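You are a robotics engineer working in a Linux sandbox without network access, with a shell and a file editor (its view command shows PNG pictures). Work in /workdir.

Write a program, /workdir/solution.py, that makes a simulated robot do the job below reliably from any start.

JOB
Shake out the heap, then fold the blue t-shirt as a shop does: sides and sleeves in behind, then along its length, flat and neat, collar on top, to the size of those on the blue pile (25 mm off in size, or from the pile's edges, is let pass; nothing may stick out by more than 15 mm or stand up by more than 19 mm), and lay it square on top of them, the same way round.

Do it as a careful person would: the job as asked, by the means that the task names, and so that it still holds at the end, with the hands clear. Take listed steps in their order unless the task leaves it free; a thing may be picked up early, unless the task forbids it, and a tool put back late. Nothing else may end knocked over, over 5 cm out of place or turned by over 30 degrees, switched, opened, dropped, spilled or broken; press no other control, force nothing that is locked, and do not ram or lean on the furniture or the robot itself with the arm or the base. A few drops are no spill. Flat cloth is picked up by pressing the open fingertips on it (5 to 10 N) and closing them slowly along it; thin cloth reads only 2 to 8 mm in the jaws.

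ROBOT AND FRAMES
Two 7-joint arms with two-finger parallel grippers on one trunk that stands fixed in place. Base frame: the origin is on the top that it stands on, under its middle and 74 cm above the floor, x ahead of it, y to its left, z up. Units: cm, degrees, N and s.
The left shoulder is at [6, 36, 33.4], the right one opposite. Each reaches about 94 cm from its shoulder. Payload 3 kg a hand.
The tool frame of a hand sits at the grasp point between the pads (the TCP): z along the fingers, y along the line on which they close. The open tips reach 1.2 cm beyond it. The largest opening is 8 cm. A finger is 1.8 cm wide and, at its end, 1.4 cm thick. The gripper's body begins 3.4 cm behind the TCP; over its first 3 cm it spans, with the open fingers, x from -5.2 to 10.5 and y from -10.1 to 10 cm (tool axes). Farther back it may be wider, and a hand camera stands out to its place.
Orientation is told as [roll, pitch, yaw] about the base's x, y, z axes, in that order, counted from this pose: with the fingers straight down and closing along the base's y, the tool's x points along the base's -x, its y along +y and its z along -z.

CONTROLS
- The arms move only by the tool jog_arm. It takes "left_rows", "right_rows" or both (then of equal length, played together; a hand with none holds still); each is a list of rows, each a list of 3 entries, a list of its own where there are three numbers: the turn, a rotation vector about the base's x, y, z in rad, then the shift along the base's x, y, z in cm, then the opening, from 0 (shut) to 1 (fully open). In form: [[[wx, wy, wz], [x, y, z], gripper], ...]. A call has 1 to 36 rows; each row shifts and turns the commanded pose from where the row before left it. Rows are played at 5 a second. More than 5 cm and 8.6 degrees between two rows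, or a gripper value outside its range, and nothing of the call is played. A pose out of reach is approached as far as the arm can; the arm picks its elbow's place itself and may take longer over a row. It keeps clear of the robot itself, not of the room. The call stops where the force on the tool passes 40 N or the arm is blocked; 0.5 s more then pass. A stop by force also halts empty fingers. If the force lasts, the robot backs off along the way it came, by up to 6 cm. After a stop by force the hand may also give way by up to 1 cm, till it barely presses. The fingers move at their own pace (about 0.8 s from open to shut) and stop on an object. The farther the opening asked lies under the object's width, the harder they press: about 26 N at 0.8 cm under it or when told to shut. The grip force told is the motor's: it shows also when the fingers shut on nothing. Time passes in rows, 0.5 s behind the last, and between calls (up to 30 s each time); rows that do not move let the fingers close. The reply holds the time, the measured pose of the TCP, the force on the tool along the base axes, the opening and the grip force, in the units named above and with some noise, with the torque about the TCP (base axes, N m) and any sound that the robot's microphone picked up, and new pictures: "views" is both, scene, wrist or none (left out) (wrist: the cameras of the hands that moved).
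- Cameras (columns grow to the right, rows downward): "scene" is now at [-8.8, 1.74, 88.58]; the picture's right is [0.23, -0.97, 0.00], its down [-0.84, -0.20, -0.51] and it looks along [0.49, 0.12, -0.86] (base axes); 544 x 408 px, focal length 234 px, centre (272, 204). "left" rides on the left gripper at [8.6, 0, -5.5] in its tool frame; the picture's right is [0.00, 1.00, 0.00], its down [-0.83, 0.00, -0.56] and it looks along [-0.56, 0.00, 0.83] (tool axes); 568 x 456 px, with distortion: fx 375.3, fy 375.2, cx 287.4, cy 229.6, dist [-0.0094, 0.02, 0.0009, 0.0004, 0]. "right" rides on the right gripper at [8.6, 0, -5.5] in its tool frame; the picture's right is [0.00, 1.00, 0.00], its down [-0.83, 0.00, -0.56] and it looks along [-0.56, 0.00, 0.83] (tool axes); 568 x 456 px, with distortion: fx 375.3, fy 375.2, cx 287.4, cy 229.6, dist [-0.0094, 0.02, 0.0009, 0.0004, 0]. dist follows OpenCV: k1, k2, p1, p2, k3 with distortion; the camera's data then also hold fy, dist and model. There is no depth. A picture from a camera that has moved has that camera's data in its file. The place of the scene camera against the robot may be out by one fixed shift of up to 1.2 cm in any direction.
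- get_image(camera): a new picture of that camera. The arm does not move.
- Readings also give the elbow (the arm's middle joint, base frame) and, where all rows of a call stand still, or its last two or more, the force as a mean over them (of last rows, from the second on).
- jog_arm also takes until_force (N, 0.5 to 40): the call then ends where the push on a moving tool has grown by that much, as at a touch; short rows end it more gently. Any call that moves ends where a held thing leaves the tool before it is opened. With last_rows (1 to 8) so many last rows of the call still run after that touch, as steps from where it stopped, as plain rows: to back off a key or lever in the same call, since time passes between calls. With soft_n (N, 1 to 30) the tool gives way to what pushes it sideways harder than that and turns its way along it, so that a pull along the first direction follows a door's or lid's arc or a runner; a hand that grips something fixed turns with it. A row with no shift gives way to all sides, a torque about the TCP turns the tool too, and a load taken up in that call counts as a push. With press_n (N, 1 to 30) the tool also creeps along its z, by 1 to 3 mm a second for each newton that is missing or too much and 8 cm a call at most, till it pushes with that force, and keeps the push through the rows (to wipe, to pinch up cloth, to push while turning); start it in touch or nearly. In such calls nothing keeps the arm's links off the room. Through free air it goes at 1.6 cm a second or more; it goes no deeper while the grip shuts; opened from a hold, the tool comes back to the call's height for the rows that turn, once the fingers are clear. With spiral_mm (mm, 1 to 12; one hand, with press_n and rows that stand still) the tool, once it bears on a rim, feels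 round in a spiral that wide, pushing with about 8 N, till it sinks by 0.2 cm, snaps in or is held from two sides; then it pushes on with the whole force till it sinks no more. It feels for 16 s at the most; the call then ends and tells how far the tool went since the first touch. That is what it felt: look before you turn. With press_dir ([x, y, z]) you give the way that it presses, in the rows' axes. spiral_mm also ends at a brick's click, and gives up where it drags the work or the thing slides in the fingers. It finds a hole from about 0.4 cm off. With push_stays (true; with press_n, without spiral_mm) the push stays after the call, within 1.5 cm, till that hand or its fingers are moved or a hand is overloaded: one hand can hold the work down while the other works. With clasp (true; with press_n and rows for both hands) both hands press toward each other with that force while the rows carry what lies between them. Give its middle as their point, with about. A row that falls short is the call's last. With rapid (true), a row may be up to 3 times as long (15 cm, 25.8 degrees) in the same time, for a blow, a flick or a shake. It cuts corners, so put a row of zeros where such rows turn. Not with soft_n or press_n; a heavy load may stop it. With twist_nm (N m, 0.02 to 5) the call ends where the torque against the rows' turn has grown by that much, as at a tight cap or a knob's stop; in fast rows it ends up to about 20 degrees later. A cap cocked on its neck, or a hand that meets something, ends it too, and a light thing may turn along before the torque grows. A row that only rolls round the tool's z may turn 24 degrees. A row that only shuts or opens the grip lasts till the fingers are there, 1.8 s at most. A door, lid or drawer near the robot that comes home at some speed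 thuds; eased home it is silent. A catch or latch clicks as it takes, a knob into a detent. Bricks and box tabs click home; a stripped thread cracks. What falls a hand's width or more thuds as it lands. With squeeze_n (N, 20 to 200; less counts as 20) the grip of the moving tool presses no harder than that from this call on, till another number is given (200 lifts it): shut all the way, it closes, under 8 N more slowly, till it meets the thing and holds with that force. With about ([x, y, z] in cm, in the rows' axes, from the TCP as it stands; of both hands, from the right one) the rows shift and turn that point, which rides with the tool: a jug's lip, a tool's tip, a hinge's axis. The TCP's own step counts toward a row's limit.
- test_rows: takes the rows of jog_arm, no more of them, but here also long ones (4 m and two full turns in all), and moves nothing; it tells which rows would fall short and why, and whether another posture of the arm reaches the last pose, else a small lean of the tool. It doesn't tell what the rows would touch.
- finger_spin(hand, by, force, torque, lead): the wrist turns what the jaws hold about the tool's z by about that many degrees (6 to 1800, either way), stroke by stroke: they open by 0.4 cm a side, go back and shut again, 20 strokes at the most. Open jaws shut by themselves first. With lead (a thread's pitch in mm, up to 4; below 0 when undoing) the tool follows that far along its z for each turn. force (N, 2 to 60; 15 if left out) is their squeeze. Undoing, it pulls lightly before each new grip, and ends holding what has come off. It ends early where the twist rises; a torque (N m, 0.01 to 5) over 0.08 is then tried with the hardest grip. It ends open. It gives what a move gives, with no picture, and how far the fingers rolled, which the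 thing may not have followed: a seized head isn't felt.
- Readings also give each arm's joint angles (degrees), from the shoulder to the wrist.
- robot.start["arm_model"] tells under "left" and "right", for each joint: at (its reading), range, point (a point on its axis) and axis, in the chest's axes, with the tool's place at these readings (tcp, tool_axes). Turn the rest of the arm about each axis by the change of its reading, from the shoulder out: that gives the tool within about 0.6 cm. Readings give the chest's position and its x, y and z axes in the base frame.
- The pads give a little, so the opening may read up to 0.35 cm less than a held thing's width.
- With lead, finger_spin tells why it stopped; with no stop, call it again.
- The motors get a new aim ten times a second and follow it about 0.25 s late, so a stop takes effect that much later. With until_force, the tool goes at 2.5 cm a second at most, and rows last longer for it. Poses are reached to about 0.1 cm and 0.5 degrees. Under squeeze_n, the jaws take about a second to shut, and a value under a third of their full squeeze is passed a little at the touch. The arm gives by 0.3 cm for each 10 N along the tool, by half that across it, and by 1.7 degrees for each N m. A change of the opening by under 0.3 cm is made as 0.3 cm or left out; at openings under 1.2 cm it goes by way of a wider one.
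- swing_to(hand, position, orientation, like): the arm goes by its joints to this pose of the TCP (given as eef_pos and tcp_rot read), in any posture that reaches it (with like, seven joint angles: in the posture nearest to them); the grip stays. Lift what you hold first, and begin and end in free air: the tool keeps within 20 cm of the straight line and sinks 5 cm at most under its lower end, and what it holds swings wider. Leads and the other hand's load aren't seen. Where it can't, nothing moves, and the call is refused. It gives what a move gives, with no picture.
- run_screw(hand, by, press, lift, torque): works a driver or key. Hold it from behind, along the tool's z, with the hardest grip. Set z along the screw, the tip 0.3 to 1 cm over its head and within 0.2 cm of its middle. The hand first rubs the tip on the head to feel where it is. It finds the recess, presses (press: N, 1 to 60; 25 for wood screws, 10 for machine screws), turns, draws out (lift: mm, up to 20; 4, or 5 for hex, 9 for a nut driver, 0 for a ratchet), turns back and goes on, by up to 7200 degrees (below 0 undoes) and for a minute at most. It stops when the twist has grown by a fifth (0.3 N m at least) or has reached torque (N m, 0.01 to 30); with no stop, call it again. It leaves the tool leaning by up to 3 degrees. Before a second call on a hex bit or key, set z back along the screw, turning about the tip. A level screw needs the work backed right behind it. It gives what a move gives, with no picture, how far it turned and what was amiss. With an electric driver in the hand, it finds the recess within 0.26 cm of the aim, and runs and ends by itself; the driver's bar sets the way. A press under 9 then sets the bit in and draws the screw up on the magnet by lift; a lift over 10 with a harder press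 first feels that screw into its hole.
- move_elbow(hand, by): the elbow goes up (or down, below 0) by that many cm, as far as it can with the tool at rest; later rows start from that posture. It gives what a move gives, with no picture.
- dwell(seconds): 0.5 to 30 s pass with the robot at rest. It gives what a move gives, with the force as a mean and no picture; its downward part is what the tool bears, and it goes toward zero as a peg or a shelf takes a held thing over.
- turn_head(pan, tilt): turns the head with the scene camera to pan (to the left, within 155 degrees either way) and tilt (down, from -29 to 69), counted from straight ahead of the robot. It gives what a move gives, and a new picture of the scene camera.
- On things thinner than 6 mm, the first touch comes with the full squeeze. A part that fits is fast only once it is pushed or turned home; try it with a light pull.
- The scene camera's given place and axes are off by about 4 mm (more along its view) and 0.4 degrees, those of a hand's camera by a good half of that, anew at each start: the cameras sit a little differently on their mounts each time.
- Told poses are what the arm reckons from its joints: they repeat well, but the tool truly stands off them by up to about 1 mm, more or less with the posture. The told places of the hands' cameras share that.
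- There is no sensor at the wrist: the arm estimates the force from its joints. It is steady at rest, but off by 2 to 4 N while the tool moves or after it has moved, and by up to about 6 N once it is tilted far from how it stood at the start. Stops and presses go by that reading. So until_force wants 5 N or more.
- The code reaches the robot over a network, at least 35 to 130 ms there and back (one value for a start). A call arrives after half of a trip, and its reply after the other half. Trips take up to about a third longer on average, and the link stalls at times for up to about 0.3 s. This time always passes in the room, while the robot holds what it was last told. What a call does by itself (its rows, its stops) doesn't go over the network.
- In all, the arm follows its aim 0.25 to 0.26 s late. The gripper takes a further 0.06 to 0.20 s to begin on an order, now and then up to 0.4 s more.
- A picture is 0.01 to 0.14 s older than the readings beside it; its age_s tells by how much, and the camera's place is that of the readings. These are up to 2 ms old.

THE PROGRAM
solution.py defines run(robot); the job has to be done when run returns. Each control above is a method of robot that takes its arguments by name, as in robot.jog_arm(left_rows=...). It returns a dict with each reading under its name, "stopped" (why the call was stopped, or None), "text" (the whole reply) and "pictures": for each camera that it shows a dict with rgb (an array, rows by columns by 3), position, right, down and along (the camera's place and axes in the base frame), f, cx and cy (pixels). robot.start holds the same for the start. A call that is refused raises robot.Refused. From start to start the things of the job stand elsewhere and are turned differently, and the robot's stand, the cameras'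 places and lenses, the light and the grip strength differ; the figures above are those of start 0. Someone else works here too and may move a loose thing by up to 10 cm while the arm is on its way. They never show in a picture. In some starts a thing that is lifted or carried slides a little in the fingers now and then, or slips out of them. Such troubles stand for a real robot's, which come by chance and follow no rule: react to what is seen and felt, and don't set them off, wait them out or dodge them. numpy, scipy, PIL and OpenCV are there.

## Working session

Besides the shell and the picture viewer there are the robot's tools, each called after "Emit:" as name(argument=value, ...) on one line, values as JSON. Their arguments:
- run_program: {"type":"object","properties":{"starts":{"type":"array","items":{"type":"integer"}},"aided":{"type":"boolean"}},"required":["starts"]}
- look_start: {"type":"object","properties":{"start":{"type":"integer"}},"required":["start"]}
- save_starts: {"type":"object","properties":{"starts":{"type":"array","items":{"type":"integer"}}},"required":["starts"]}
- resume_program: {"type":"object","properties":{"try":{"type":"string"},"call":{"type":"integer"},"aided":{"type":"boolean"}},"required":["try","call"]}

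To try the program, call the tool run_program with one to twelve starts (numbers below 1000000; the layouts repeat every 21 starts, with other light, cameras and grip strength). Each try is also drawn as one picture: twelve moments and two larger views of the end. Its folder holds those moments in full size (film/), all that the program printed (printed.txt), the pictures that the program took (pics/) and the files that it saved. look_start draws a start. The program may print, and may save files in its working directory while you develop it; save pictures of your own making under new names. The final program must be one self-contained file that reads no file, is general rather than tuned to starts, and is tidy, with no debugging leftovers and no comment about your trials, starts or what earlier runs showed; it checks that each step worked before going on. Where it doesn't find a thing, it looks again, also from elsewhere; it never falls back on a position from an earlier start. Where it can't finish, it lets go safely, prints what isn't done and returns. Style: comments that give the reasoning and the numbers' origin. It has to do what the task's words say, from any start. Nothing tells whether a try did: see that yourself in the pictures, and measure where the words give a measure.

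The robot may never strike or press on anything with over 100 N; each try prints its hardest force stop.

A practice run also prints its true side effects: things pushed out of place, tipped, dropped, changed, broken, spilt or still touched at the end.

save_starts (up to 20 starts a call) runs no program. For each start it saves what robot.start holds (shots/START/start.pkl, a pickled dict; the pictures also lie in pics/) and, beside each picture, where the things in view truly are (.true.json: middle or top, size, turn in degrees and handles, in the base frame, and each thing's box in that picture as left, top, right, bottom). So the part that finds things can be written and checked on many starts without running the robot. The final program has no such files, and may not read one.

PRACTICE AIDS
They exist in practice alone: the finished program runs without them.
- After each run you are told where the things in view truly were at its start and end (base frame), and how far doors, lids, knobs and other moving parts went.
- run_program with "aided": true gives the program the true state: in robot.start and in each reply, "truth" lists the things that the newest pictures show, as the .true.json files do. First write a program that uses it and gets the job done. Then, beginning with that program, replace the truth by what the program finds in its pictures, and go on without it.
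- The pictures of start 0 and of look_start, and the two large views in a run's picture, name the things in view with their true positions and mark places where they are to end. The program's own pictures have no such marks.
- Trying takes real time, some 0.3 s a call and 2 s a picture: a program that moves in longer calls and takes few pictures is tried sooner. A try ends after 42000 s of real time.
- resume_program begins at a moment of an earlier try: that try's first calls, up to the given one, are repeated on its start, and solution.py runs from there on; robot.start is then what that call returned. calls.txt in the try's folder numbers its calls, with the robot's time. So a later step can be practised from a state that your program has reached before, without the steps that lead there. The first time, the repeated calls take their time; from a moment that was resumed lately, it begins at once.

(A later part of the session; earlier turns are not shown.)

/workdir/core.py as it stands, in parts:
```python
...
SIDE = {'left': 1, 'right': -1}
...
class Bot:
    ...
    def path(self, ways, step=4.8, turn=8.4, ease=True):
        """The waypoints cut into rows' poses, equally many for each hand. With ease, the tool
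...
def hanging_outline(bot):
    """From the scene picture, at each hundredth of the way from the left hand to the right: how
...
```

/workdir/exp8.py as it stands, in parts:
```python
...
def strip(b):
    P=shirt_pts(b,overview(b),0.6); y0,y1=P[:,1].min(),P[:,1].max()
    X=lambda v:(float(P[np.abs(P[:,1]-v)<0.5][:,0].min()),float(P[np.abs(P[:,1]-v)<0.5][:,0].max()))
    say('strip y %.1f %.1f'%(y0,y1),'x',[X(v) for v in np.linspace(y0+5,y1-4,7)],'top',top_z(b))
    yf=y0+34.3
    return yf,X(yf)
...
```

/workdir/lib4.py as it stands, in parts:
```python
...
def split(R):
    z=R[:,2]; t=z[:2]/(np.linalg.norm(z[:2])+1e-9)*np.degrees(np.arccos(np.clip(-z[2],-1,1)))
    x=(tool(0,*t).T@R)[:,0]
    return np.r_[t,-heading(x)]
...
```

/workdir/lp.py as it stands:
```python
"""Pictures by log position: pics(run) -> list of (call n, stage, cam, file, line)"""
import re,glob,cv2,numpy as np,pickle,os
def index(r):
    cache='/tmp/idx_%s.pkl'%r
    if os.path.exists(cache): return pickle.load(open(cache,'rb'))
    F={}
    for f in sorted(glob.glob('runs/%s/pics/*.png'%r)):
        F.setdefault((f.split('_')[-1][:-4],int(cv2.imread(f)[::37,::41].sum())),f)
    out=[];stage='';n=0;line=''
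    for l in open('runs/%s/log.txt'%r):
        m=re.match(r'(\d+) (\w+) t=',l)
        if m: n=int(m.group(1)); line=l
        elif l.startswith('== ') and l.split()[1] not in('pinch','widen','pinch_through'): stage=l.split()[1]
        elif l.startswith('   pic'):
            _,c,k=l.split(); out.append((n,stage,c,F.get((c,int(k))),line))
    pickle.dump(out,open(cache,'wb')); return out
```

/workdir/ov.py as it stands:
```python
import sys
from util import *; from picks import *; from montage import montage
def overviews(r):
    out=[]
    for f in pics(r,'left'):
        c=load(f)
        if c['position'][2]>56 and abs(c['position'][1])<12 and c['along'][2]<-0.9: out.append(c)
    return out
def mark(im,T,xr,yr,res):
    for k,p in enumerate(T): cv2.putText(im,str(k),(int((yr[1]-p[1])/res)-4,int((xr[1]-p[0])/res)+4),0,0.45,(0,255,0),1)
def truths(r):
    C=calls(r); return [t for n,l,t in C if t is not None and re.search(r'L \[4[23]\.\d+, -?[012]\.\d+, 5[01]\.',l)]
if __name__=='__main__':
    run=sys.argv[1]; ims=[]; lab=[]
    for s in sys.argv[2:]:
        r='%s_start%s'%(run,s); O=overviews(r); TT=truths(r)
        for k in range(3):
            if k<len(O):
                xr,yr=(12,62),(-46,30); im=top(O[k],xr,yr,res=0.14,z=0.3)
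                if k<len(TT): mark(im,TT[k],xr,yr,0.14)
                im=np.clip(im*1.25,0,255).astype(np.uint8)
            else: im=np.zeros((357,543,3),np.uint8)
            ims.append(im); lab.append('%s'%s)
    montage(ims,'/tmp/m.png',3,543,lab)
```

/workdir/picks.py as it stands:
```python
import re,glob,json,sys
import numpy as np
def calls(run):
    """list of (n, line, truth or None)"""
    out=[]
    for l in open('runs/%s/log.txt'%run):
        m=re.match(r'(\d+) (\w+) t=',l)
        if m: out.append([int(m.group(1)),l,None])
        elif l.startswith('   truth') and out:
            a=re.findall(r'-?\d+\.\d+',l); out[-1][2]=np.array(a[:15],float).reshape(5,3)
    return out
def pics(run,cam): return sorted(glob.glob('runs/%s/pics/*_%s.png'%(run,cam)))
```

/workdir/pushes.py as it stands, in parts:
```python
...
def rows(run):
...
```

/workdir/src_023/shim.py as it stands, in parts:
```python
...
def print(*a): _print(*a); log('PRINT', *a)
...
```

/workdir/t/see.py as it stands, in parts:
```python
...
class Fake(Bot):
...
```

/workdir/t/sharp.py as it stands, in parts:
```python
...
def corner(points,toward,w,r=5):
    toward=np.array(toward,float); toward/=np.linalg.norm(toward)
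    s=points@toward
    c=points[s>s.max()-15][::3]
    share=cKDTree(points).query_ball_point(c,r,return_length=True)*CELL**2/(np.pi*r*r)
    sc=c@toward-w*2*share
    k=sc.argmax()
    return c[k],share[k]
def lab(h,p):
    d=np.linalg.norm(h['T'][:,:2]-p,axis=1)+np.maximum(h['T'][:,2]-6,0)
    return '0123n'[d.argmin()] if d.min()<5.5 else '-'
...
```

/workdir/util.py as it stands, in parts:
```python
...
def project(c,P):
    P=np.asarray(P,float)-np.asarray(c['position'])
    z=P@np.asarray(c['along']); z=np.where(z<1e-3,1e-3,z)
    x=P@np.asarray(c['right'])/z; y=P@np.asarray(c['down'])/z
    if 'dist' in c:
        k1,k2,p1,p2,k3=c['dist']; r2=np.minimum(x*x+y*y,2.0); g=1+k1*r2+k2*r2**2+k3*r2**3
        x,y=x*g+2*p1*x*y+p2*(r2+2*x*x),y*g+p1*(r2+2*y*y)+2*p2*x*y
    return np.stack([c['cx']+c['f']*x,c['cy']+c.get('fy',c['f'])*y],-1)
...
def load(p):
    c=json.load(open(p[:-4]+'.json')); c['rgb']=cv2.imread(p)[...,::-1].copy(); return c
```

View /tmp/m.png

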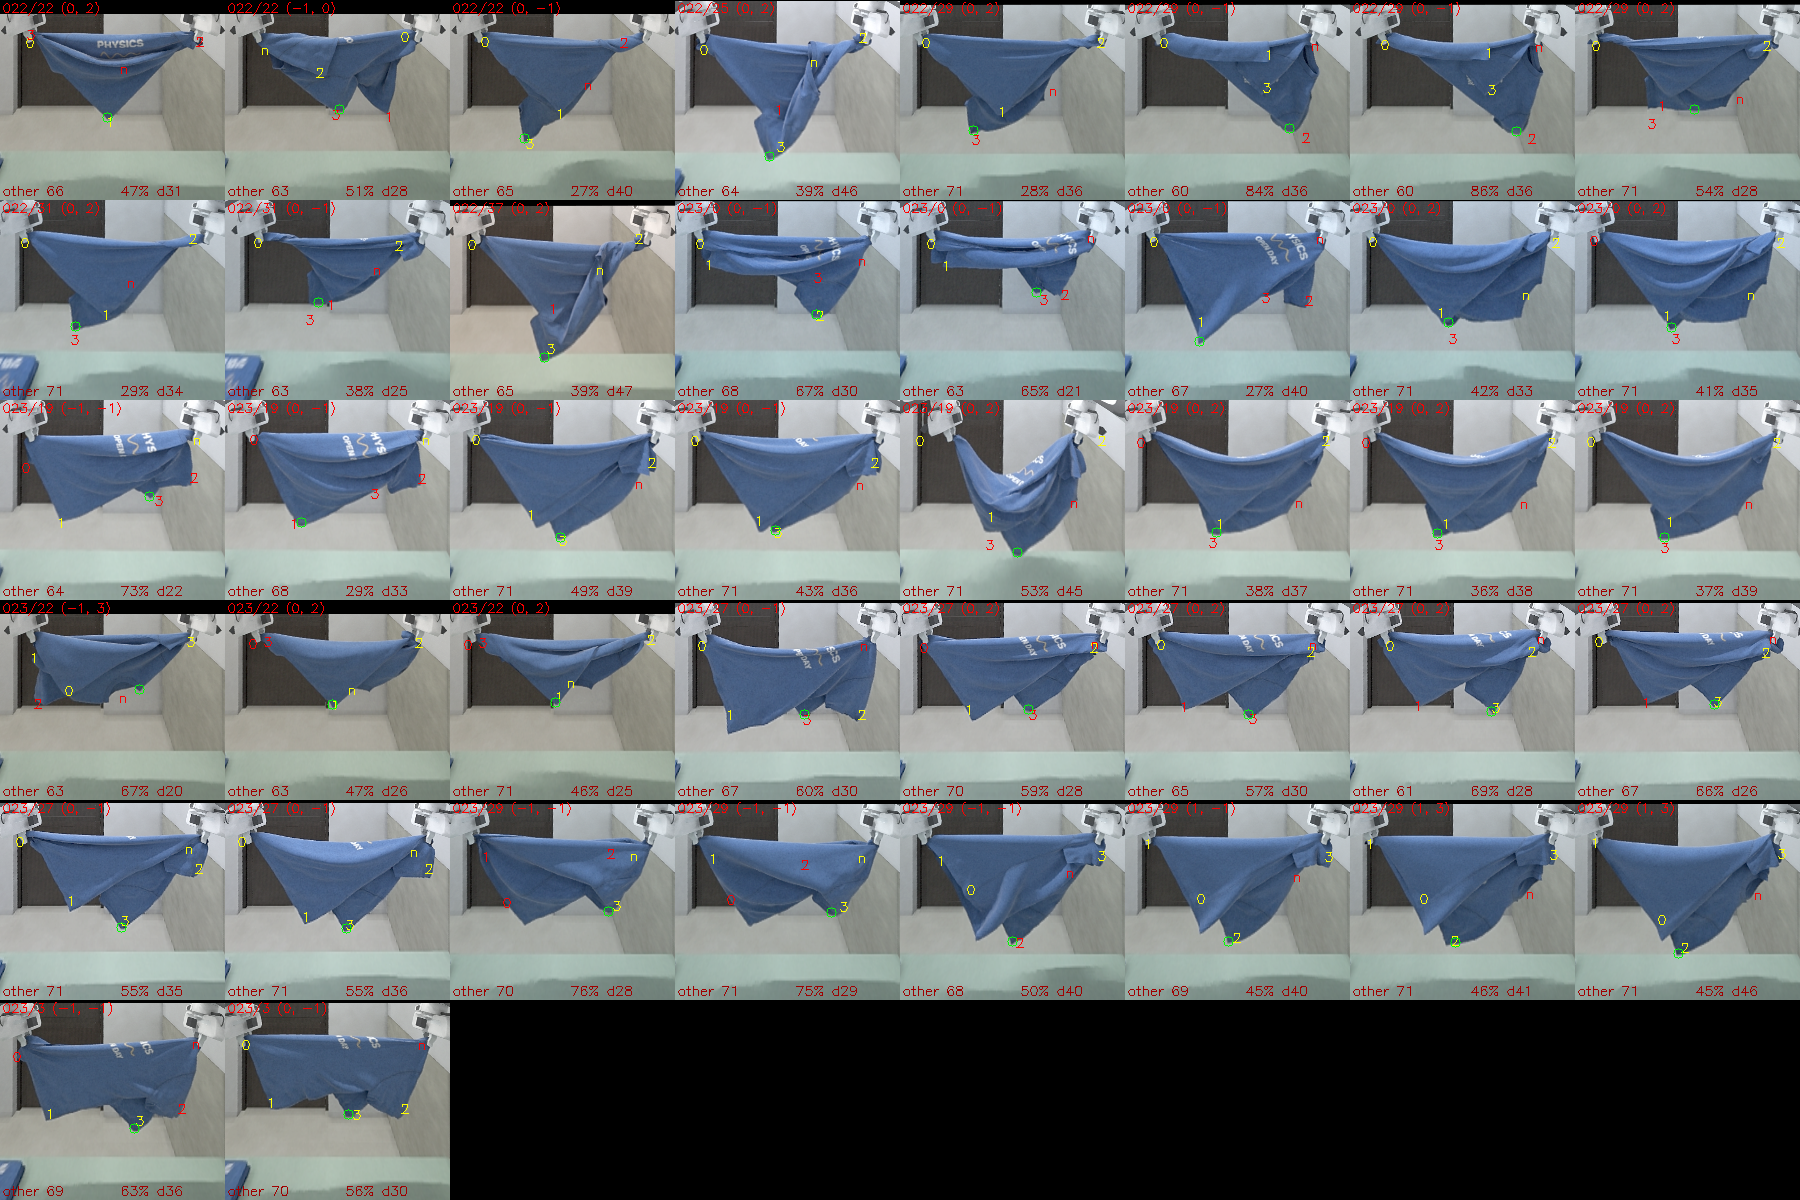

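```bash
cd /workdir; cat > t/sharp2.py <<'E'
import sys; sys.path.insert(0,'/workdir/t')
from sharp import *
import re
for w in (0,6,12,20):
    C=Counter(); ch=[]
    for h in P:
        if not h['st'].startswith('change_corner'): continue
        m=re.match(r'change_corner (\w+) \(([-\d.]+), ([-\d.]+)\)',h['st'])
        if not m: continue
        hand=m[1]; t=(float(m[2]),float(m[3])); s=SIDE[hand]
        pts=h['pts'].astype(float); o=h['R'] if s>0 else h['L']
        pts=pts[s*(pts[:,1]-o[1])>12]
        p,sh=corner(pts,t,w); p0,_=corner(pts,t,0)
        l=lab(h,p); C[hand[0],t,{'0':'H','1':'H','2':'S','3':'S'}.get(l,l)]+=1
        if np.linalg.norm(p-p0)>2.5: ch.append((h['run'],h['n'],hand[0],t,lab(h,p0),l,np.linalg.norm(p-p0).round()))
    print(w,sorted(C.items())); 
    for c in ch: print('    ',c)
E
python3 t/sharp2.py
```

```text
0 [(('l', (-1.0, 0.6), '-'), 5), (('l', (-1.0, 0.6), 'H'), 5), (('l', (-1.0, 0.6), 'S'), 2), (('l', (-1.0, 1.0), 'H'), 32), (('l', (1.0, 0.35), 'H'), 2), (('l', (1.0, 0.35), 'S'), 23), (('l', (1.0, 1.0), 'H'), 1), (('r', (-1.0, -0.6), '-'), 9), (('r', (-1.0, -0.6), 'H'), 4), (('r', (-1.0, -0.6), 'S'), 8), (('r', (1.0, 0.35), '-'), 3), (('r', (1.0, 0.35), 'H'), 1), (('r', (1.0, 0.35), 'S'), 38)]
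6 [(('l', (-1.0, 0.6), '-'), 5), (('l', (-1.0, 0.6), 'H'), 5), (('l', (-1.0, 0.6), 'S'), 2), (('l', (-1.0, 1.0), 'H'), 32), (('l', (1.0, 0.35), 'H'), 2), (('l', (1.0, 0.35), 'S'), 23), (('l', (1.0, 1.0), 'H'), 1), (('r', (-1.0, -0.6), '-'), 8), (('r', (-1.0, -0.6), 'H'), 5), (('r', (-1.0, -0.6), 'S'), 8), (('r', (1.0, 0.35), '-'), 3), (('r', (1.0, 0.35), 'H'), 1), (('r', (1.0, 0.35), 'S'), 38)]
     ('021_start9', 48, 'r', (1.0, 0.35), '3', '3', np.float64(3.0))
     ('022_start22', 18, 'r', (-1.0, -0.6), '-', '1', np.float64(9.0))
     ('022_start25', 26, 'l', (1.0, 0.35), '0', '0', np.float64(4.0))
     ('022_start31', 52, 'r', (-1.0, -0.6), '-', '-', np.float64(29.0))
     ('022_start37', 26, 'l', (1.0, 0.35), '0', '0', np.float64(3.0))
12 [(('l', (-1.0, 0.6), '-'), 6), (('l', (-1.0, 0.6), 'H'), 4), (('l', (-1.0, 0.6), 'S'), 2), (('l', (-1.0, 1.0), 'H'), 32), (('l', (1.0, 0.35), 'H'), 2), (('l', (1.0, 0.35), 'S'), 23), (('l', (1.0, 1.0), 'H'), 1), (('r', (-1.0, -0.6), '-'), 8), (('r', (-1.0, -0.6), 'H'), 5), (('r', (-1.0, -0.6), 'S'), 8), (('r', (1.0, 0.35), '-'), 3), (('r', (1.0, 0.35), 'H'), 1), (('r', (1.0, 0.35), 'S'), 38)]
     ('021_start9', 48, 'r', (1.0, 0.35), '3', '3', np.float64(3.0))
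     ('022_start22', 18, 'r', (-1.0, -0.6), '-', '1', np.float64(9.0))
     ('022_start22', 26, 'l', (-1.0, 0.6), '-', '-', np.float64(20.0))
     ('022_start22', 67, 'r', (-1.0, -0.6), '-', '-', np.float64(27.0))
     ('022_start22', 75, 'l', (-1.0, 0.6), '0', '-', np.float64(33.0))
     ('022_start25', 26, 'l', (1.0, 0.35), '0', '0', np.float64(4.0))
     ('022_start31', 52, 'r', (-1.0, -0.6), '-', '-', np.float64(29.0))
     ('022_start37', 26, 'l', (1.0, 0.35), '0', '0', np.float64(4.0))
20 [(('l', (-1.0, 0.6), '-'), 6), (('l', (-1.0, 0.6), 'H'), 4), (('l', (-1.0, 0.6), 'S'), 2), (('l', (-1.0, 1.0), 'H'), 32), (('l', (1.0, 0.35), 'H'), 2), (('l', (1.0, 0.35), 'S'), 23), (('l', (1.0, 1.0), 'H'), 1), (('r', (-1.0, -0.6), '-'), 9), (('r', (-1.0, -0.6), 'H'), 5), (('r', (-1.0, -0.6), 'S'), 7), (('r', (1.0, 0.35), '-'), 3), (('r', (1.0, 0.35), 'H'), 1), (('r', (1.0, 0.35), 'S'), 38)]
     ('021_start9', 18, 'r', (-1.0, -0.6), '1', '-', np.float64(42.0))
     ('021_start9', 48, 'r', (1.0, 0.35), '3', '3', np.float64(3.0))
     ('022_start22', 18, 'r', (-1.0, -0.6), '-', '1', np.float64(9.0))
     ('022_start22', 26, 'l', (-1.0, 0.6), '-', '-', np.float64(20.0))
     ('022_start22', 51, 'r', (-1.0, -0.6), '-', '-', np.float64(3.0))
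     ('022_start22', 67, 'r', (-1.0, -0.6), '-', '-', np.float64(27.0))
     ('022_start22', 75, 'l', (-1.0, 0.6), '0', '-', np.float64(33.0))
     ('022_start25', 26, 'l', (1.0, 0.35), '0', '0', np.float64(4.0))
     ('022_start29', 35, 'r', (-1.0, -0.6), '2', '1', np.float64(27.0))
     ('022_start31', 52, 'r', (-1.0, -0.6), '-', '-', np.float64(29.0))
     ('022_start37', 26, 'l', (1.0, 0.35), '0', '0', np.float64(4.0))
```

```bash
cd /workdir; cat t/hl.py; cat t/fl.py | head -40; grep -n -A28 "^== fold_sides" runs/023_start27/log.txt | cut -c1-260 | head -70
```

```text
from see import *
import os; os.chdir('/workdir')
for s,k in [('0','040'),('3','041'),('4','041'),('5','041'),('8','040'),('11','040')]:
    b=Fake({'pictures':{'scene':load('runs/017_start%s/pics/%s_scene.png'%(s,k))},'left_eef_pos':[48.2,24.95,51.95],'right_eef_pos':[48.2,-38.95,51.95]})
    top,d,ink=hanging_outline(b); print(s,d[[0,2,4,6,8,10,15,20,30,40,50,60,70,80,90,95,100]].astype(int),ink.round(3))
import sys,os; sys.path.insert(0,'/workdir'); sys.path.insert(0,'/workdir/t'); os.chdir('/workdir')
from see import *
from lp import index
import core
for s in (0,11,14,15,19,3,6,12,17,20):
    I=index('020_start%d'%s)
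    x=[x for x in I if x[2]=='scene' and x[1]=='fold_line' and x[3]][-1]
    class B: state={'pictures':{'scene':load(x[3])}}; pile=core.Rect((34,56),0,35,40)
    print(s,round(core.flare(B),2))
139:== fold_sides
140-== fold_line
141-35 jog_arm t=122.1 real=3 L [43.03, 0.04, 51.03] [-9, 28, -5] 8.01 F [-3.4, -0.7, 0.1] E [15, 30, 64] R [50.06, -37.91, 26.03] [10, 0, 90] 8.01 F [1.0, -1.8, 1.2] E [10, -35, 66] 
142-   pic right 70928
143-   pic left 60893
144-   truth [[49.1, 26.2, 0.2], [29.0, 22.0, 0.1], [10.2, -14.9, 0.1], [55.8, -26.5, 1.9]] [20.8, -25.9, 0.2] 0.55 7.3 [[49.9, 26.7, 1.2], [24.8, 25.1, 1.3], [9.1, -20.1, 0.3], [57.4, -25.5, 1.2]] [32.4, -6.5, 1.2]
145---> fold_line {'left': array([41.5, 24. ]), 'right': array([ 34.5, -30.8])} 
146-36 jog_arm t=124.4 real=2 L [41.46, 21.01, 22.02] [0, 0, -90] 4.61 F [-2.3, 0.6, -0.2] E [4, 36, 66] R [34.47, -29.21, 22.06] [12, 2, 90] 4.61 F [0.4, -2.3, 0.8] E [-4, -31, 64] 
147-   truth [[49.1, 26.2, 0.2], [29.0, 22.0, 0.1], [10.2, -14.9, 0.1], [55.8, -26.5, 1.9]] [20.8, -25.9, 0.2] 0.55 7.3 [[49.9, 26.7, 1.2], [24.8, 25.1, 1.3], [9.1, -20.1, 0.3], [57.4, -25.5, 1.2]] [32.4, -6.5, 1.2]
148-== pinch_through {'left': ([np.float64(41.55), np.float64(21.0), 1.2], array([[-0.,  1.,  0.],
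149-       [ 1.,  0.,  0.],
150-       [ 0.,  0., -1.]])), 'right': ([np.float64(34.5), np.float64(-29.15), 1.3], array([[-0., -1.,  0.],
151-       [-1.,  0.,  0.],
152-       [ 0.,  0., -1.]]))} 0.58 {'left': 0.27, 'right': 0.13} {'left': (0, -1.5, 0), 'right': (0, 1.5, 0)}
153-== pinch {'left': ([np.float64(41.55), np.float64(21.0), 1.2], array([[-0.,  1.,  0.],
154-       [ 1.,  0.,  0.],
155-       [ 0.,  0., -1.]])), 'right': ([np.float64(34.5), np.float64(-29.15), 1.3], array([[-0., -1.,  0.],
156-       [-1.,  0.,  0.],
157-       [ 0.,  0., -1.]]))} 0.58
158-37 swing_to t=125.8 real=1 L [41.49, 21.0, 22.02] [0, 0, -90] 4.61 F [-2.4, 0.5, -0.1] E [4, 36, 66] R [34.49, -29.14, 22.04] [12, 2, 90] 4.61 F [0.2, -1.5, 1.3] E [-2, -38, 65] 
159-   truth [[49.1, 26.2, 0.2], [29.0, 22.0, 0.1], [10.2, -14.9, 0.1], [55.8, -26.5, 1.9]] [20.8, -25.9, 0.2] 0.55 7.3 [[49.9, 26.7, 1.2], [24.8, 25.1, 1.3], [9.1, -20.1, 0.3], [57.4, -25.5, 1.2]] [32.4, -6.5, 1.2]
160-38 jog_arm t=127.7 real=1 L [41.56, 21.01, 8.18] [0, 0, -90] 4.61 F [-2.6, -0.6, 1.0] E [17, 32, 64] R [34.41, -29.26, 8.65] [7, 31, 93] 4.61 F [2.0, -0.9, 0.9] E [14, -33, 65] 
161-   truth [[49.1, 26.2, 0.2], [29.0, 22.0, 0.1], [10.2, -14.9, 0.1], [55.8, -26.5, 1.9]] [20.8, -25.9, 0.2] 0.55 7.3 [[49.9, 26.7, 1.2], [24.8, 25.1, 1.3], [9.1, -20.1, 0.3], [57.4, -25.5, 1.2]] [32.4, -6.5, 1.2]
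162-39 jog_arm t=132.1 real=93 L [41.77, 20.96, 1.59] [0, 0, -90] 0.44 F [-2.8, 0.4, 3.0] E [24, 29, 60] R [34.55, -29.01, 1.86] [0, 30, 90] 0.31 F [0.1, -1.1, 0.7] E [22, -32, 61] stopped in row 12 (left hand): the force on the tool passed its limit at 48 N (
163-   pic scene 66923
164-   truth [[49.2, 26.6, 0.2], [30.4, 22.0, 0.1], [10.2, -14.9, 0.1], [54.3, -27.6, 1.7]] [22.5, -28.1, 0.7] 0.54 7.1 [[50.5, 26.8, 0.5], [26.7, 25.3, 1.4], [9.1, -20.2, 0.3], [55.7, -27.4, 0.6]] [32.4, -6.7, 1.2]
165-40 jog_arm t=133.1 real=24 L [41.78, 20.95, 1.63] [0, 0, -90] 0.44 F [-2.9, 0.3, 0.9] E [24, 29, 60] R [34.55, -29.02, 1.75] [0, 30, 90] 0.31 F [-0.2, -2.5, 3.1] E [23, -32, 61] 
166-   pic scene 67000
167-   truth [[49.2, 26.6, 0.2], [30.4, 22.0, 0.1], [10.2, -14.9, 0.1], [54.3, -27.6, 1.7]] [22.5, -28.1, 0.7] 0.54 7.1 [[50.5, 26.8, 0.5], [26.7, 25.3, 1.4], [9.1, -20.2, 0.3], [55.7, -27.4, 0.6]] [32.4, -6.7, 1.2]
```

```bash
cd /workdir; cat > t/hang.py <<'E'
import sys,re,glob,os; sys.path.insert(0,'/workdir'); sys.path.insert(0,'/workdir/t'); os.chdir('/workdir')
import numpy as np,cv2
from util import load,project
from lp import index
from see import Fake,hanging_outline,Failed
np.set_printoptions(precision=1,suppress=True,linewidth=200)
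ims=[]
for d in sorted(glob.glob('runs/02[1-9]*')):
    r=d[5:]; st=''; I={x[0]:x[3] for x in index(r) if x[2]=='scene'}; cur=None; rows=[]
    for l in open(d+'/log.txt'):
        m=re.match(r'(\d+) (\w+) t=([\d.]+) real=(\d+) L (\[.*?\]) .* R (\[.*?\]) ',l)
        if m: last=(int(m[1]),eval(m[5]),eval(m[6]))
        if l.startswith('   truth'): T=np.array(re.findall(r'-?\d+\.\d+',l)[:15],float).reshape(5,3)
        if l.startswith('== fold_sides'): st='fs'
        if l.startswith('--> pinch_through') and st=='fs': pt=l.strip()[18:]
        if l.startswith('--> widen') and st=='fs':
            st=''; f=I.get(last[0])
            if not f: continue
            c=load(f); b=Fake({'pictures':{'scene':c},'left_eef_pos':last[1],'right_eef_pos':last[2]})
            dep,_=hanging_outline(b); L=np.array(last[1])
            cur=[r,'seen %.1f'%np.median(dep[2:7]),dep[[0,2,4,6,8,12,16,20,30]],'H1',T[1]-L,'H0',T[0]-L,pt[-12:]]; rows.append(cur)
            Y,Z=np.meshgrid(np.arange(38,-45,-0.35),np.arange(60,-4,-0.35)); P=np.stack([0*Y+L[0],Y,Z],-1)
            uv=project(c,P).astype(np.float32); im=cv2.remap(c['rgb'][...,::-1],uv[...,0],uv[...,1],cv2.INTER_LINEAR)
            im=np.clip(255*(im/255.)**0.65,0,255).astype(np.uint8); cv2.putText(im,r,(2,12),0,0.42,(0,0,255),1); ims.append(im)
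        if l.startswith('PRINT flare') and cur: cur.append(l.split()[-1])
    for x in rows: print(*x)
n=7; ims+=[ims[0]*0]*(-len(ims)%n)
cv2.imwrite('/tmp/m.png',np.vstack([np.hstack(ims[i:i+n]) for i in range(0,len(ims),n)]))
E
python3 t/hang.py
```

```text
021_start12 seen 35.5 [34.  34.5 35.5 35.5 35.5 36.  36.  37.  36. ] H1 [ -0.1   1.1 -33.9] H0 [  1.2   0.3 -12.9] [0.35, 0.32] 0.5
021_start13 seen 41.5 [26.5 41.5 42.  41.5 41.5 41.5 41.5 40.5 39. ] H1 [ -2.5  -0.8 -37.5] H0 [ 3.9  2.5 -7.7] [0.35, 0.32] 0.75
021_start14 seen 31.5 [31.  31.5 31.5 31.  31.  31.5 32.  32.  32.5] H1 [ -0.9   2.6 -31.2] H0 [  1.2   1.1 -15.8] [0.33, 0.31] 2.75 0.75
021_start17 seen 29.5 [29.  29.5 29.5 30.  31.  31.  31.5 31.5 33. ] H1 [  0.6   2.1 -31.8] H0 [ -0.6   0.6 -12.7] [0.39, 0.31]
021_start19 seen 35.0 [34.5 35.  35.  35.  35.5 35.5 35.  35.  34. ] H1 [ -2.6   0.3 -34. ] H0 [  2.9   0.2 -10.3] [0.37, 0.27] 0.5
021_start20 seen 35.5 [35.5 35.5 35.5 35.5 35.5 35.5 35.5 36.5 37. ] H1 [ -0.5   0.5 -34.6] H0 [ -0.8   0.3 -12.8] [0.37, 0.27] 0.5
021_start3 seen 34.0 [33.  33.5 34.  34.5 34.5 34.5 34.5 34.5 34.5] H1 [  0.5   3.4 -31.1] H0 [  0.5   0.5 -15.9] [0.37, 0.44] 2.5 0.25
021_start6 seen 39.0 [38.5 38.5 39.  39.  39.  39.  38.5 38.5 39. ] H1 [ -2.5   0.9 -36.4] H0 [ 2.2  2.1 -9.9] [0.42, 0.34] 0.0
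022_start23 seen 32.5 [30.5 31.5 32.5 33.  33.5 33.5 33.  33.  32.5] H1 [ -0.6   0.3 -32.3] H0 [  2.    1.  -13.1] [0.36, 0.32] 2.5 3.25 2.5
022_start25 seen 31.0 [31.  31.  31.  31.  31.  31.  31.  32.  32.5] H1 [ -0.9   2.1 -30.7] H0 [  2.4   0.7 -16. ] [0.41, 0.36] 3.25 3.25 3.25
022_start26 seen 32.5 [30.5 32.  32.5 33.  34.  34.5 34.5 34.5 33. ] H1 [  0.2   1.  -31.8] H0 [  4.6   0.9 -13.6] [0.34, 0.34] 3.0 1.25
022_start28 seen 33.0 [27.  33.  33.  33.  33.  33.  32.5 32.5 32. ] H1 [ -1.6  -0.9 -33.2] H0 [  0.6   1.4 -12.8] [0.41, 0.55] 1.25
022_start30 seen 37.5 [37.  37.5 37.5 37.5 37.5 37.5 37.5 37.5 36. ] H1 [ -1.6   0.8 -34.5] H0 [  2.6   1.4 -11.3] [0.33, 0.44] 1.0
022_start32 seen 36.5 [35.5 36.5 36.5 36.5 36.5 36.5 36.  35.5 34. ] H1 [ -3.1   0.6 -33. ] H0 [  3.5   0.9 -11.2] [0.38, 0.33] 0.75
022_start36 seen 35.0 [17.5 34.5 35.  35.5 35.5 36.  36.5 36.  35.5] H1 [ -0.6  -0.3 -34.4] H0 [  3.6   1.8 -11.1] [0.36, 0.36] 0.25
022_start37 seen 32.5 [32.  32.5 32.5 33.5 33.5 32.5 32.5 32.  30.5] H1 [ -1.1  -0.3 -30.1] H0 [  3.9   3.  -15.2] [0.34, 0.53] 3.75 4.75 4.75
022_start39 seen 35.5 [36.  35.5 35.5 35.5 35.5 34.5 34.  34.  34. ] H1 [ -1.6   0.9 -34.2] H0 [ -0.    0.9 -12.8]  [0.29, 0.3] 1.25
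023_start0 seen 38.0 [38.  38.  38.  38.  37.5 37.  36.  35.5 34.5] H1 [ -3.8  -0.7 -33.6] H0 [ 3.9  1.4 -9.6]  [0.38, 0.2] 1.75 0.5
023_start12 seen 38.0 [36.5 37.  38.  38.  38.5 38.5 38.5 38.  37. ] H1 [ -0.2   1.2 -35.1] H0 [  2.3   0.8 -11.5]  [0.37, 0.3] 0.5
023_start12 seen 37.0 [37.  37.  37.  37.  36.5 36.5 35.5 34.  35. ] H1 [ -1.8   0.6 -35.5] H0 [  2.2   1.  -10.4] [0.37, 0.32] 0.5
023_start14 seen 36.0 [35.  35.5 36.  36.5 37.  37.  37.  37.  35.5] H1 [ -0.5   0.5 -35. ] H0 [  1.7   1.2 -11.7] [0.33, 0.34] 0.0
023_start14 seen 37.0 [36.  37.  37.  37.  37.  37.5 38.  38.  37.5] H1 [ -1.1   0.5 -35.1] H0 [  3.    1.5 -11.1] [0.33, 0.33] 0.25
023_start19 seen 11.5 [ 9.   9.5 11.5 14.  16.  20.5 25.  29.5 28.5] H1 [ -0.3 -13.2 -32.3] H0 [ -0.1   1.3 -11.3] [0.36, 0.31]
023_start25 seen 36.5 [35.5 35.5 36.5 36.5 36.5 35.5 36.  37.  36. ] H1 [ -1.2   2.5 -34.9] H0 [  1.4   1.3 -11.9] [0.34, 0.36] 0.75
023_start27 seen 31.5 [30.5 30.5 31.5 32.5 33.5 34.  34.  34.  32.5] H1 [ -0.2   1.4 -31.8] H0 [  1.9  -0.1 -13.9] [0.44, 0.31] 4.0 4.0 2.75
023_start29 seen 36.5 [35.5 36.  36.5 37.  37.5 37.5 37.5 37.  35. ] H1 [ -1.2  -0.3 -35.1] H0 [  2.6   2.2 -10.6] [0.32, 0.28] 0.5
023_start3 seen 36.5 [34.  36.  36.5 36.5 36.5 36.  34.5 34.  34. ] H1 [  1.5   0.2 -32. ] H0 [ 2.   4.3 -9.3] [0.41, 0.33] 3.5 1.0
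023_start3 seen 38.5 [32.5 37.5 38.5 38.5 38.5 38.  37.5 37.5 37. ] H1 [ -1.3  -1.1 -36.3] H0 [  1.6   2.9 -10.4] [0.37, 0.33] 0.25
023_start31 seen 34.0 [34.  34.5 34.  34.  34.  34.  33.5 32.5 32.5] H1 [ -2.8   1.5 -33.2] H0 [  3.5   1.  -12.1] [0.43, 0.34] 0.5
023_start34 seen 35.0 [34.  35.  35.  35.5 35.5 36.  36.  36.  35.5] H1 [ -0.5   0.9 -35.1] H0 [  2.7   0.8 -11. ] [0.34, 0.32] 0.25
023_start37 seen 36.0 [35.  36.  36.  36.5 36.5 36.5 36.5 36.5 35. ] H1 [ -0.4   0.2 -35.2] H0 [  0.5   2.  -11. ] [0.43, 0.26] 0.5
```

View /tmp/m.png

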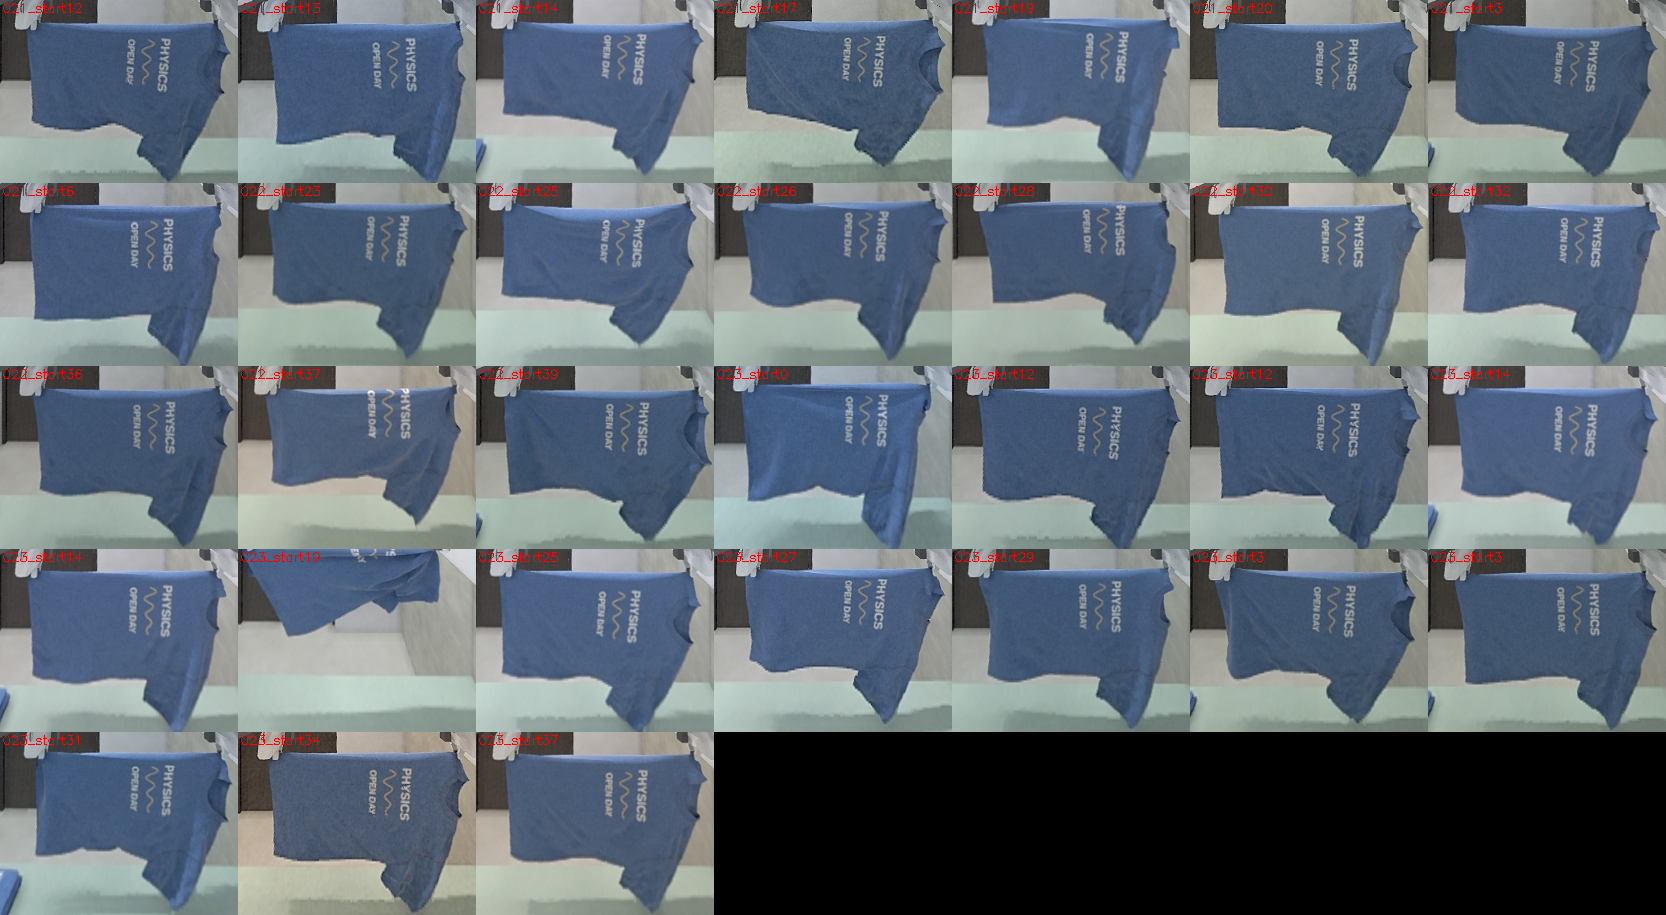

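```bash
cd /workdir; for d in runs/02[1-3]_*; do awk -v r=$d '/^--> see_pile/{p=$4" "$5" "$6} /^== draw_onto_pile/{on=1; print r, p, $3,$4,$5,$7} /^== check_stack|^== withdraw/{on=0} on&&/^--> pinch_through/{k=3} on&&k>0&&/jog_arm/{k--; if(k==1){$2="";$3="";$4=""; print "   ",$0}}' $d/log.txt | sed -e 's/F \[[^]]*\]//g' | cut -c1-230; done
```

```text
runs/021_start12 (Rect(41.8 22.7 a=90.2 Rect(41.1 -3.1 a=90.7 
    87    L [53.42, 37.22, 7.82] [-16, -12, -178] 0.69  E [24, 33, 60] R [29.44, 37.09, 7.7] [-15, 5, 179] 0.74  E [20, -9, 46]
runs/021_start13 (Rect(41.6 22.0 a=90.0 Rect(41.7 -3.9 a=89.4 
runs/021_start14 (Rect(41.5 22.5 a=90.0 Rect(40.4 -2.6 a=86.2 
    86    L [52.3, 36.77, 7.74] [-15, -12, -178] 0.8  E [24, 35, 60] R [30.36, 36.84, 7.77] [-15, 5, 179] 0.74  E [20, -9, 46]
runs/021_start19 (Rect(41.2 23.3 a=87.9 Rect(41.7 -2.5 a=90.0 
    88    L [53.69, 37.29, 7.77] [-15, -12, 179] 0.65  E [25, 35, 60] R [29.33, 38.27, 7.7] [-15, 5, 177] 0.7  E [20, -9, 45]
runs/021_start20 (Rect(42.7 22.0 a=92.1 Rect(40.8 -3.6 a=89.2 
    86    L [53.41, 36.8, 7.78] [-15, -12, -176] 0.82  E [25, 35, 60] R [30.21, 36.03, 7.77] [-15, 5, -179] 0.82  E [23, -11, 46]
runs/021_start3 (Rect(42.4 23.8 a=91.0 Rect(40.2 -1.7 a=82.5 
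    87    L [53.02, 38.4, 7.86] [-15, -12, -177] 0.7  E [25, 35, 60] R [30.81, 38.02, 7.72] [-15, 5, -180] 0.81  E [21, -9, 44]
runs/021_start6 (Rect(41.7 24.1 a=91.5 Rect(40.7 -1.3 a=100.7 
runs/022_start23 (Rect(41.4 23.7 a=89.0 Rect(39.8 -2.3 a=90.0 
    103    L [54.79, 37.91, 7.77] [-15, -12, -179] 0.77  E [25, 33, 60] R [28.13, 38.48, 7.77] [-15, 5, 178] 0.81  E [22, -9, 44]
runs/022_start25 (Rect(42.0 24.4 a=90.6 Rect(39.1 -2.1 a=90.7 
    114    L [54.07, 39.07, 7.75] [-15, -12, -177] 0.67  E [25, 37, 60] R [29.22, 38.85, 7.76] [-15, 5, -180] 0.72  E [20, -9, 44]
runs/022_start26 (Rect(42.2 24.1 a=92.8 Rect(40.9 -1.4 a=89.4 
    105    L [54.12, 38.95, 7.69] [-15, -12, -176] 0.68  E [25, 34, 60] R [28.37, 37.72, 7.65] [-14, 5, -178] 0.75  E [20, -9, 46]
runs/022_start28 (Rect(41.6 24.5 a=87.3 Rect(40.4 -0.9 a=89.4 
    97    L [55.63, 38.31, 7.81] [-15, -12, 179] 0.74  E [26, 33, 59] R [28.37, 39.49, 7.72] [-15, 5, 176] 0.78  E [20, -8, 44]
runs/022_start30 (Rect(40.1 22.8 a=82.7 Rect(40.4 -2.6 a=89.4 
    88    L [54.51, 35.55, 7.77] [-15, -12, 174] 0.78  E [25, 32, 60] R [28.76, 38.8, 7.77] [-15, 5, 172] 0.7  E [21, -9, 44]
runs/022_start32 (Rect(43.3 23.0 a=93.3 Rect(41.3 -2.5 a=88.7 
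    106    L [54.68, 37.89, 7.78] [-15, -12, -175] 0.76  E [26, 36, 60] R [29.85, 36.42, 7.65] [-14, 5, -177] 0.84  E [21, -10, 46]
runs/022_start36 (Rect(43.4 24.5 a=93.8 Rect(39.5 -1.9 a=89.3 
    96    L [54.74, 39.87, 7.76] [-15, -12, -175] 0.81  E [25, 34, 60] R [29.63, 38.28, 7.77] [-15, 5, -177] 0.84  E [21, -9, 45]
runs/022_start37 (Rect(40.6 25.5 a=86.7 Rect(37.9 0.0 a=88.8 
    121    L [54.48, 39.27, 7.65] [-15, -12, 178] 0.7  E [25, 37, 60] R [29.57, 40.63, 7.78] [-15, 5, 176] 0.68  E [20, -8, 42]
runs/022_start39 (Rect(42.5 24.0 a=92.7 Rect(40.3 -1.1 a=90.7 
    93    L [54.07, 38.98, 7.66] [-15, -12, -176] 0.8  E [25, 34, 60] R [29.06, 37.84, 7.67] [-15, 5, -178] 0.78  E [21, -9, 45]
runs/023_start0 (Rect(42.5 26.3 a=93.1 Rect(41.4 1.0 a=96.5 
    107    L [54.43, 33.17, 17.91] [-4, -12, -176] 0.58  E [19, 36, 63] R [29.39, 31.7, 17.84] [-4, 5, -177] 0.99  E [19, -14, 54] stopped in row 13 (left hand): the arm was blocked (arm near the other arm); the commanded pose is 
runs/023_start12 (Rect(42.9 23.3 a=94.6 Rect(41.1 -2.4 a=89.3 
    102    L [56.5, 2.32, 23.96] [0, -12, -175] 0.78  E [23, 28, 60] R [32.24, 0.42, 23.99] [0, 5, -176] 4.78  E [5, -33, 66]
runs/023_start14 (Rect(41.1 22.6 a=89.4 Rect(41.0 -2.7 a=88.6 
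    204    L [52.61, 36.78, 7.72] [-15, -12, -179] 0.79  E [24, 33, 60] R [29.46, 36.99, 7.73] [-14, 5, 179] 1.0  E [19, -9, 46]
runs/023_start25 (Rect(41.5 22.7 a=90.2 Rect(41.1 -2.5 a=91.4 
    108    L [53.21, 37.18, 7.85] [-15, -12, -178] 0.72  E [24, 33, 60] R [29.22, 37.11, 7.78] [-15, 5, 180] 0.77  E [20, -9, 46]
runs/023_start29 (Rect(42.2 24.2 a=92.1 Rect(40.9 -1.2 a=88.6 
    102    L [53.32, 38.97, 7.89] [-15, -12, -176] 0.8  E [25, 36, 60] R [29.76, 38.19, 7.61] [-15, 5, -179] 0.76  E [20, -9, 45]
runs/023_start3 (Rect(42.2 22.9 a=90.0 Rect(40.3 -2.6 a=89.3 
    179    L [53.7, 37.29, 7.78] [-15, -12, -178] 0.78  E [25, 33, 60] R [30.16, 37.39, 7.78] [-15, 5, 179] 0.81  E [22, -10, 45]
runs/023_start31 (Rect(42.0 25.5 a=90.0 Rect(41.7 -0.3 a=91.4 
    95    L [53.56, 39.8, 7.67] [-15, -12, -178] 0.65  E [25, 34, 60] R [29.85, 39.73, 7.76] [-15, 5, 179] 0.84  E [20, -8, 43]
runs/023_start34 (Rect(41.5 24.7 a=88.5 Rect(40.9 -1.5 a=87.3 
    94    L [53.6, 38.91, 7.72] [-15, -12, -180] 0.76  E [25, 36, 60] R [29.59, 39.62, 7.73] [-15, 5, 178] 0.76  E [20, -8, 43]
runs/023_start37 (Rect(41.4 23.2 a=92.1 Rect(40.6 -2.7 a=88.5 
    101    L [51.95, 37.93, 7.84] [-16, -12, -176] 0.7  E [24, 33, 61] R [29.31, 37.24, 7.64] [-15, 5, -178] 0.78  E [20, -9, 46]
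```

```bash
cd /workdir; cat mock.py | head -80; grep -n -A40 "^== draw_onto_pile" runs/023_start0/log.txt | grep -E "jog_arm|swing" | sed -e 's/F \[[^]]*\]//g' | cut -c1-330
```

```text
"""Kinematic dry run: checks a program's moves for reach, elbow place and row limits."""
import numpy as np, pickle, copy
from kin import *
class Refused(Exception): pass
def segdist(a,b,c,d):
    t=np.linspace(0,1,9)[:,None]; return np.linalg.norm((a+(b-a)*t)[:,None]-(c+(d-c)*t)[None],axis=2).min()
class Mock:
    Refused=Refused
    def __init__(s,st=None,quiet=False):
        s.start=st or pickle.load(open('/workdir/shots/0/start.pkl','rb')); s.t=0; s.quiet=quiet
        s.q={h:np.array(s.start[h+'_joint angles'],float) for h in ARM}
        s.g={h:s.start[h+'_opening']/8 for h in ARM}
    def state(s):
        r=dict(s.start); r['time']=s.t; r['stopped']=None; r['text']=''
        for h,a in ARM.items():
            p,R,P,_=a.fk(s.q[h]); r[h+'_eef_pos']=np.round(p,1).tolist(); r[h+'_tcp_rot']=np.round(to_rpy(R),1).tolist(); r[h+'_opening']=max(0.6,s.g[h]*8); r[h+'_joint angles']=s.q[h].tolist(); r[h+'_elbow']=P[3].tolist()
        return r
    def gap(s):
        S={}
        for h,a in ARM.items():
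            p,R,P,_=a.fk(s.q[h]); z=R[:,2]; y=R[:,1]; x=R[:,0]
            S[h]=[(P[3],P[4],6),(P[4],P[6],6.5),(P[6],p-z*10,5),(p-z*7-y*7.5,p-z*7+y*7.5,3.2),(p-z*7,p-z*6+x*8.6,2.5),(p-z*3,p,1.5),(P[1],P[3],7),(P[0]*[1,1,0],P[0],8.5)]
        return min((segdist(a,b,c,d)-r-t,i,j) for i,(a,b,r) in enumerate(S['left']) for j,(c,d,t) in enumerate(S['right']))
    def jog_arm(s,left_rows=None,right_rows=None,rapid=False,**k):
        R_={h:r for h,r in(('left',left_rows),('right',right_rows)) if r is not None}
        cur={h:ARM[h].fk(s.q[h])[:2] for h in R_}; worst={h:0 for h in R_}; E={h:[] for h in R_}; Q={h:[] for h in R_}; gap=(99,0,0)
        n=len(left_rows or right_rows); assert 1<=n<=36 and all(len(r)==n for r in R_.values())
        for i in range(n):
            for h,rows in R_.items():
                w,d,g=rows[i]; p,R=cur[h]
                assert np.linalg.norm(d)<=5*(3 if rapid else 1) and np.degrees(np.linalg.norm(w))<=8.6*(3 if rapid else 1) and 0<=g<=1
                p=p+d; R=Rot.from_rotvec(w).as_matrix()@R; s.g[h]=g; cur[h]=(p,R)
                s.q[h],e,er,P=ARM[h].ik(s.q[h],p,R); worst[h]=max(worst[h],e,er/3); E[h]+=[P[3],P[4]]; Q[h].append(s.q[h])
            gap=min(gap,s.gap())
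        for h in R_:
            e=np.array(E[h]); q=np.array(Q[h])
            flags=('SHORT %.1f '%worst[h] if worst[h]>0.3 else '')+('WALL ' if e[:,0].min()<-12 or e[::2,1].min()<-40.5 or e[:,1].min()<-46 else '')+('GAP %.1f %d %d '%gap if gap[0]<3 else '')+('Q6 ' if q[:,5].min()<-10 else '')
            if flags or not s.quiet: print('   t=%.0f'%s.t,h,np.round(cur[h][0]),'q',np.round(s.q[h]).astype(int),'min x %.0f min y %.0f q4 %.0f'%(e[:,0].min(),e[:,1].min(),q[:,3].max()),flags)
        s.t+=0.2*n+0.6
        return s.state()
    def swing_to(s,hand,position,orientation,like=None):
        if not s.quiet: print('   swing',hand,np.round(np.array(like)).astype(int))
        s.q[hand]=ARM[hand].ik(like,np.array(position),rpy(*orientation))[0]; s.t+=1.5; return s.state()
    def move_elbow(s,hand,by): s.t+=1; return s.state()
    def test_rows(s,**k): return {'text':''}
    def get_image(s,camera): return s.state()
    def turn_head(s,**k): s.t+=1.3; return s.state()
    def dwell(s,seconds): s.t+=seconds; return s.state()
385-101 jog_arm t=301.4 real=3 L [53.25, 14.1, 24.0] [0, -12, -174] 5.19  E [19, 34, 64] R [29.33, -16.75, 24.07] [11, -12, -174] 5.19  E [0, -39, 65] 
387-102 jog_arm t=302.4 real=1 L [53.23, 0.1, 16.06] [0, -12, -174] 5.19  E [28, 31, 57] R [29.42, -2.61, 16.05] [0, 5, -174] 5.19  E [8, -31, 66] 
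399-103 jog_arm t=303.3 real=1 L [53.37, 0.2, 8.77] [0, -12, -174] 5.19  E [31, 31, 54] R [29.32, -2.59, 8.68] [0, 5, -173] 5.19  E [15, -27, 64] 
401-104 jog_arm t=312.1 real=295 L [53.32, 0.12, 1.86] [0, -12, -173] 0.75  E [33, 29, 50] R [29.43, -2.48, 2.0] [0, 5, -174] 0.99  E [18, -21, 60] 
405-105 jog_arm t=313.5 real=53 L [53.27, 0.14, 2.5] [0, -12, -173] 0.61  E [33, 29, 50] R [29.41, -2.59, 2.38] [0, 5, -174] 0.99  E [18, -21, 60] 
409-106 jog_arm t=315.8 real=99 L [55.95, 4.92, 24.04] [0, -12, -177] 0.58  E [25, 33, 60] R [30.88, 3.71, 23.97] [0, 5, -177] 0.99  E [7, -31, 66] 
412-107 jog_arm t=319.6 real=147 L [54.43, 33.17, 17.91] [-4, -12, -176] 0.58  E [19, 36, 63] R [29.39, 31.7, 17.84] [-4, 5, -177] 0.99  E [19, -14, 54] stopped in row 13 (left hand): the arm was blocked (arm near the other arm); the commanded pose is now the measured one
416-108 jog_arm t=321.5 real=73 L [52.51, 33.09, 17.95] [-4, -12, -176] 0.58  E [17, 35, 64] R [27.47, 31.65, 17.92] [-4, 5, -177] 0.99  E [18, -14, 54] 
419-109 jog_arm t=322.9 real=46 L [52.59, 33.1, 17.95] [-4, -12, -176] 8.0  E [18, 36, 64] R [27.45, 31.67, 17.9] [-4, 5, -177] 8.0  E [18, -14, 54] 
421-110 jog_arm t=323.6 real=12 L [52.53, 33.02, 21.92] [-4, -12, -176] 8.0  E [15, 35, 65] R [27.43, 31.58, 21.99] [-4, 5, -177] 8.0  E [18, -15, 55] 
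423-111 swing_to t=328.9 real=4 L [53.2, 16.23, 36.11] [0, 0, 0] 8.0  E [10, 34, 66] R [27.43, 31.7, 22.01] [-4, 5, -177] 8.0  E [18, -15, 55] 
```

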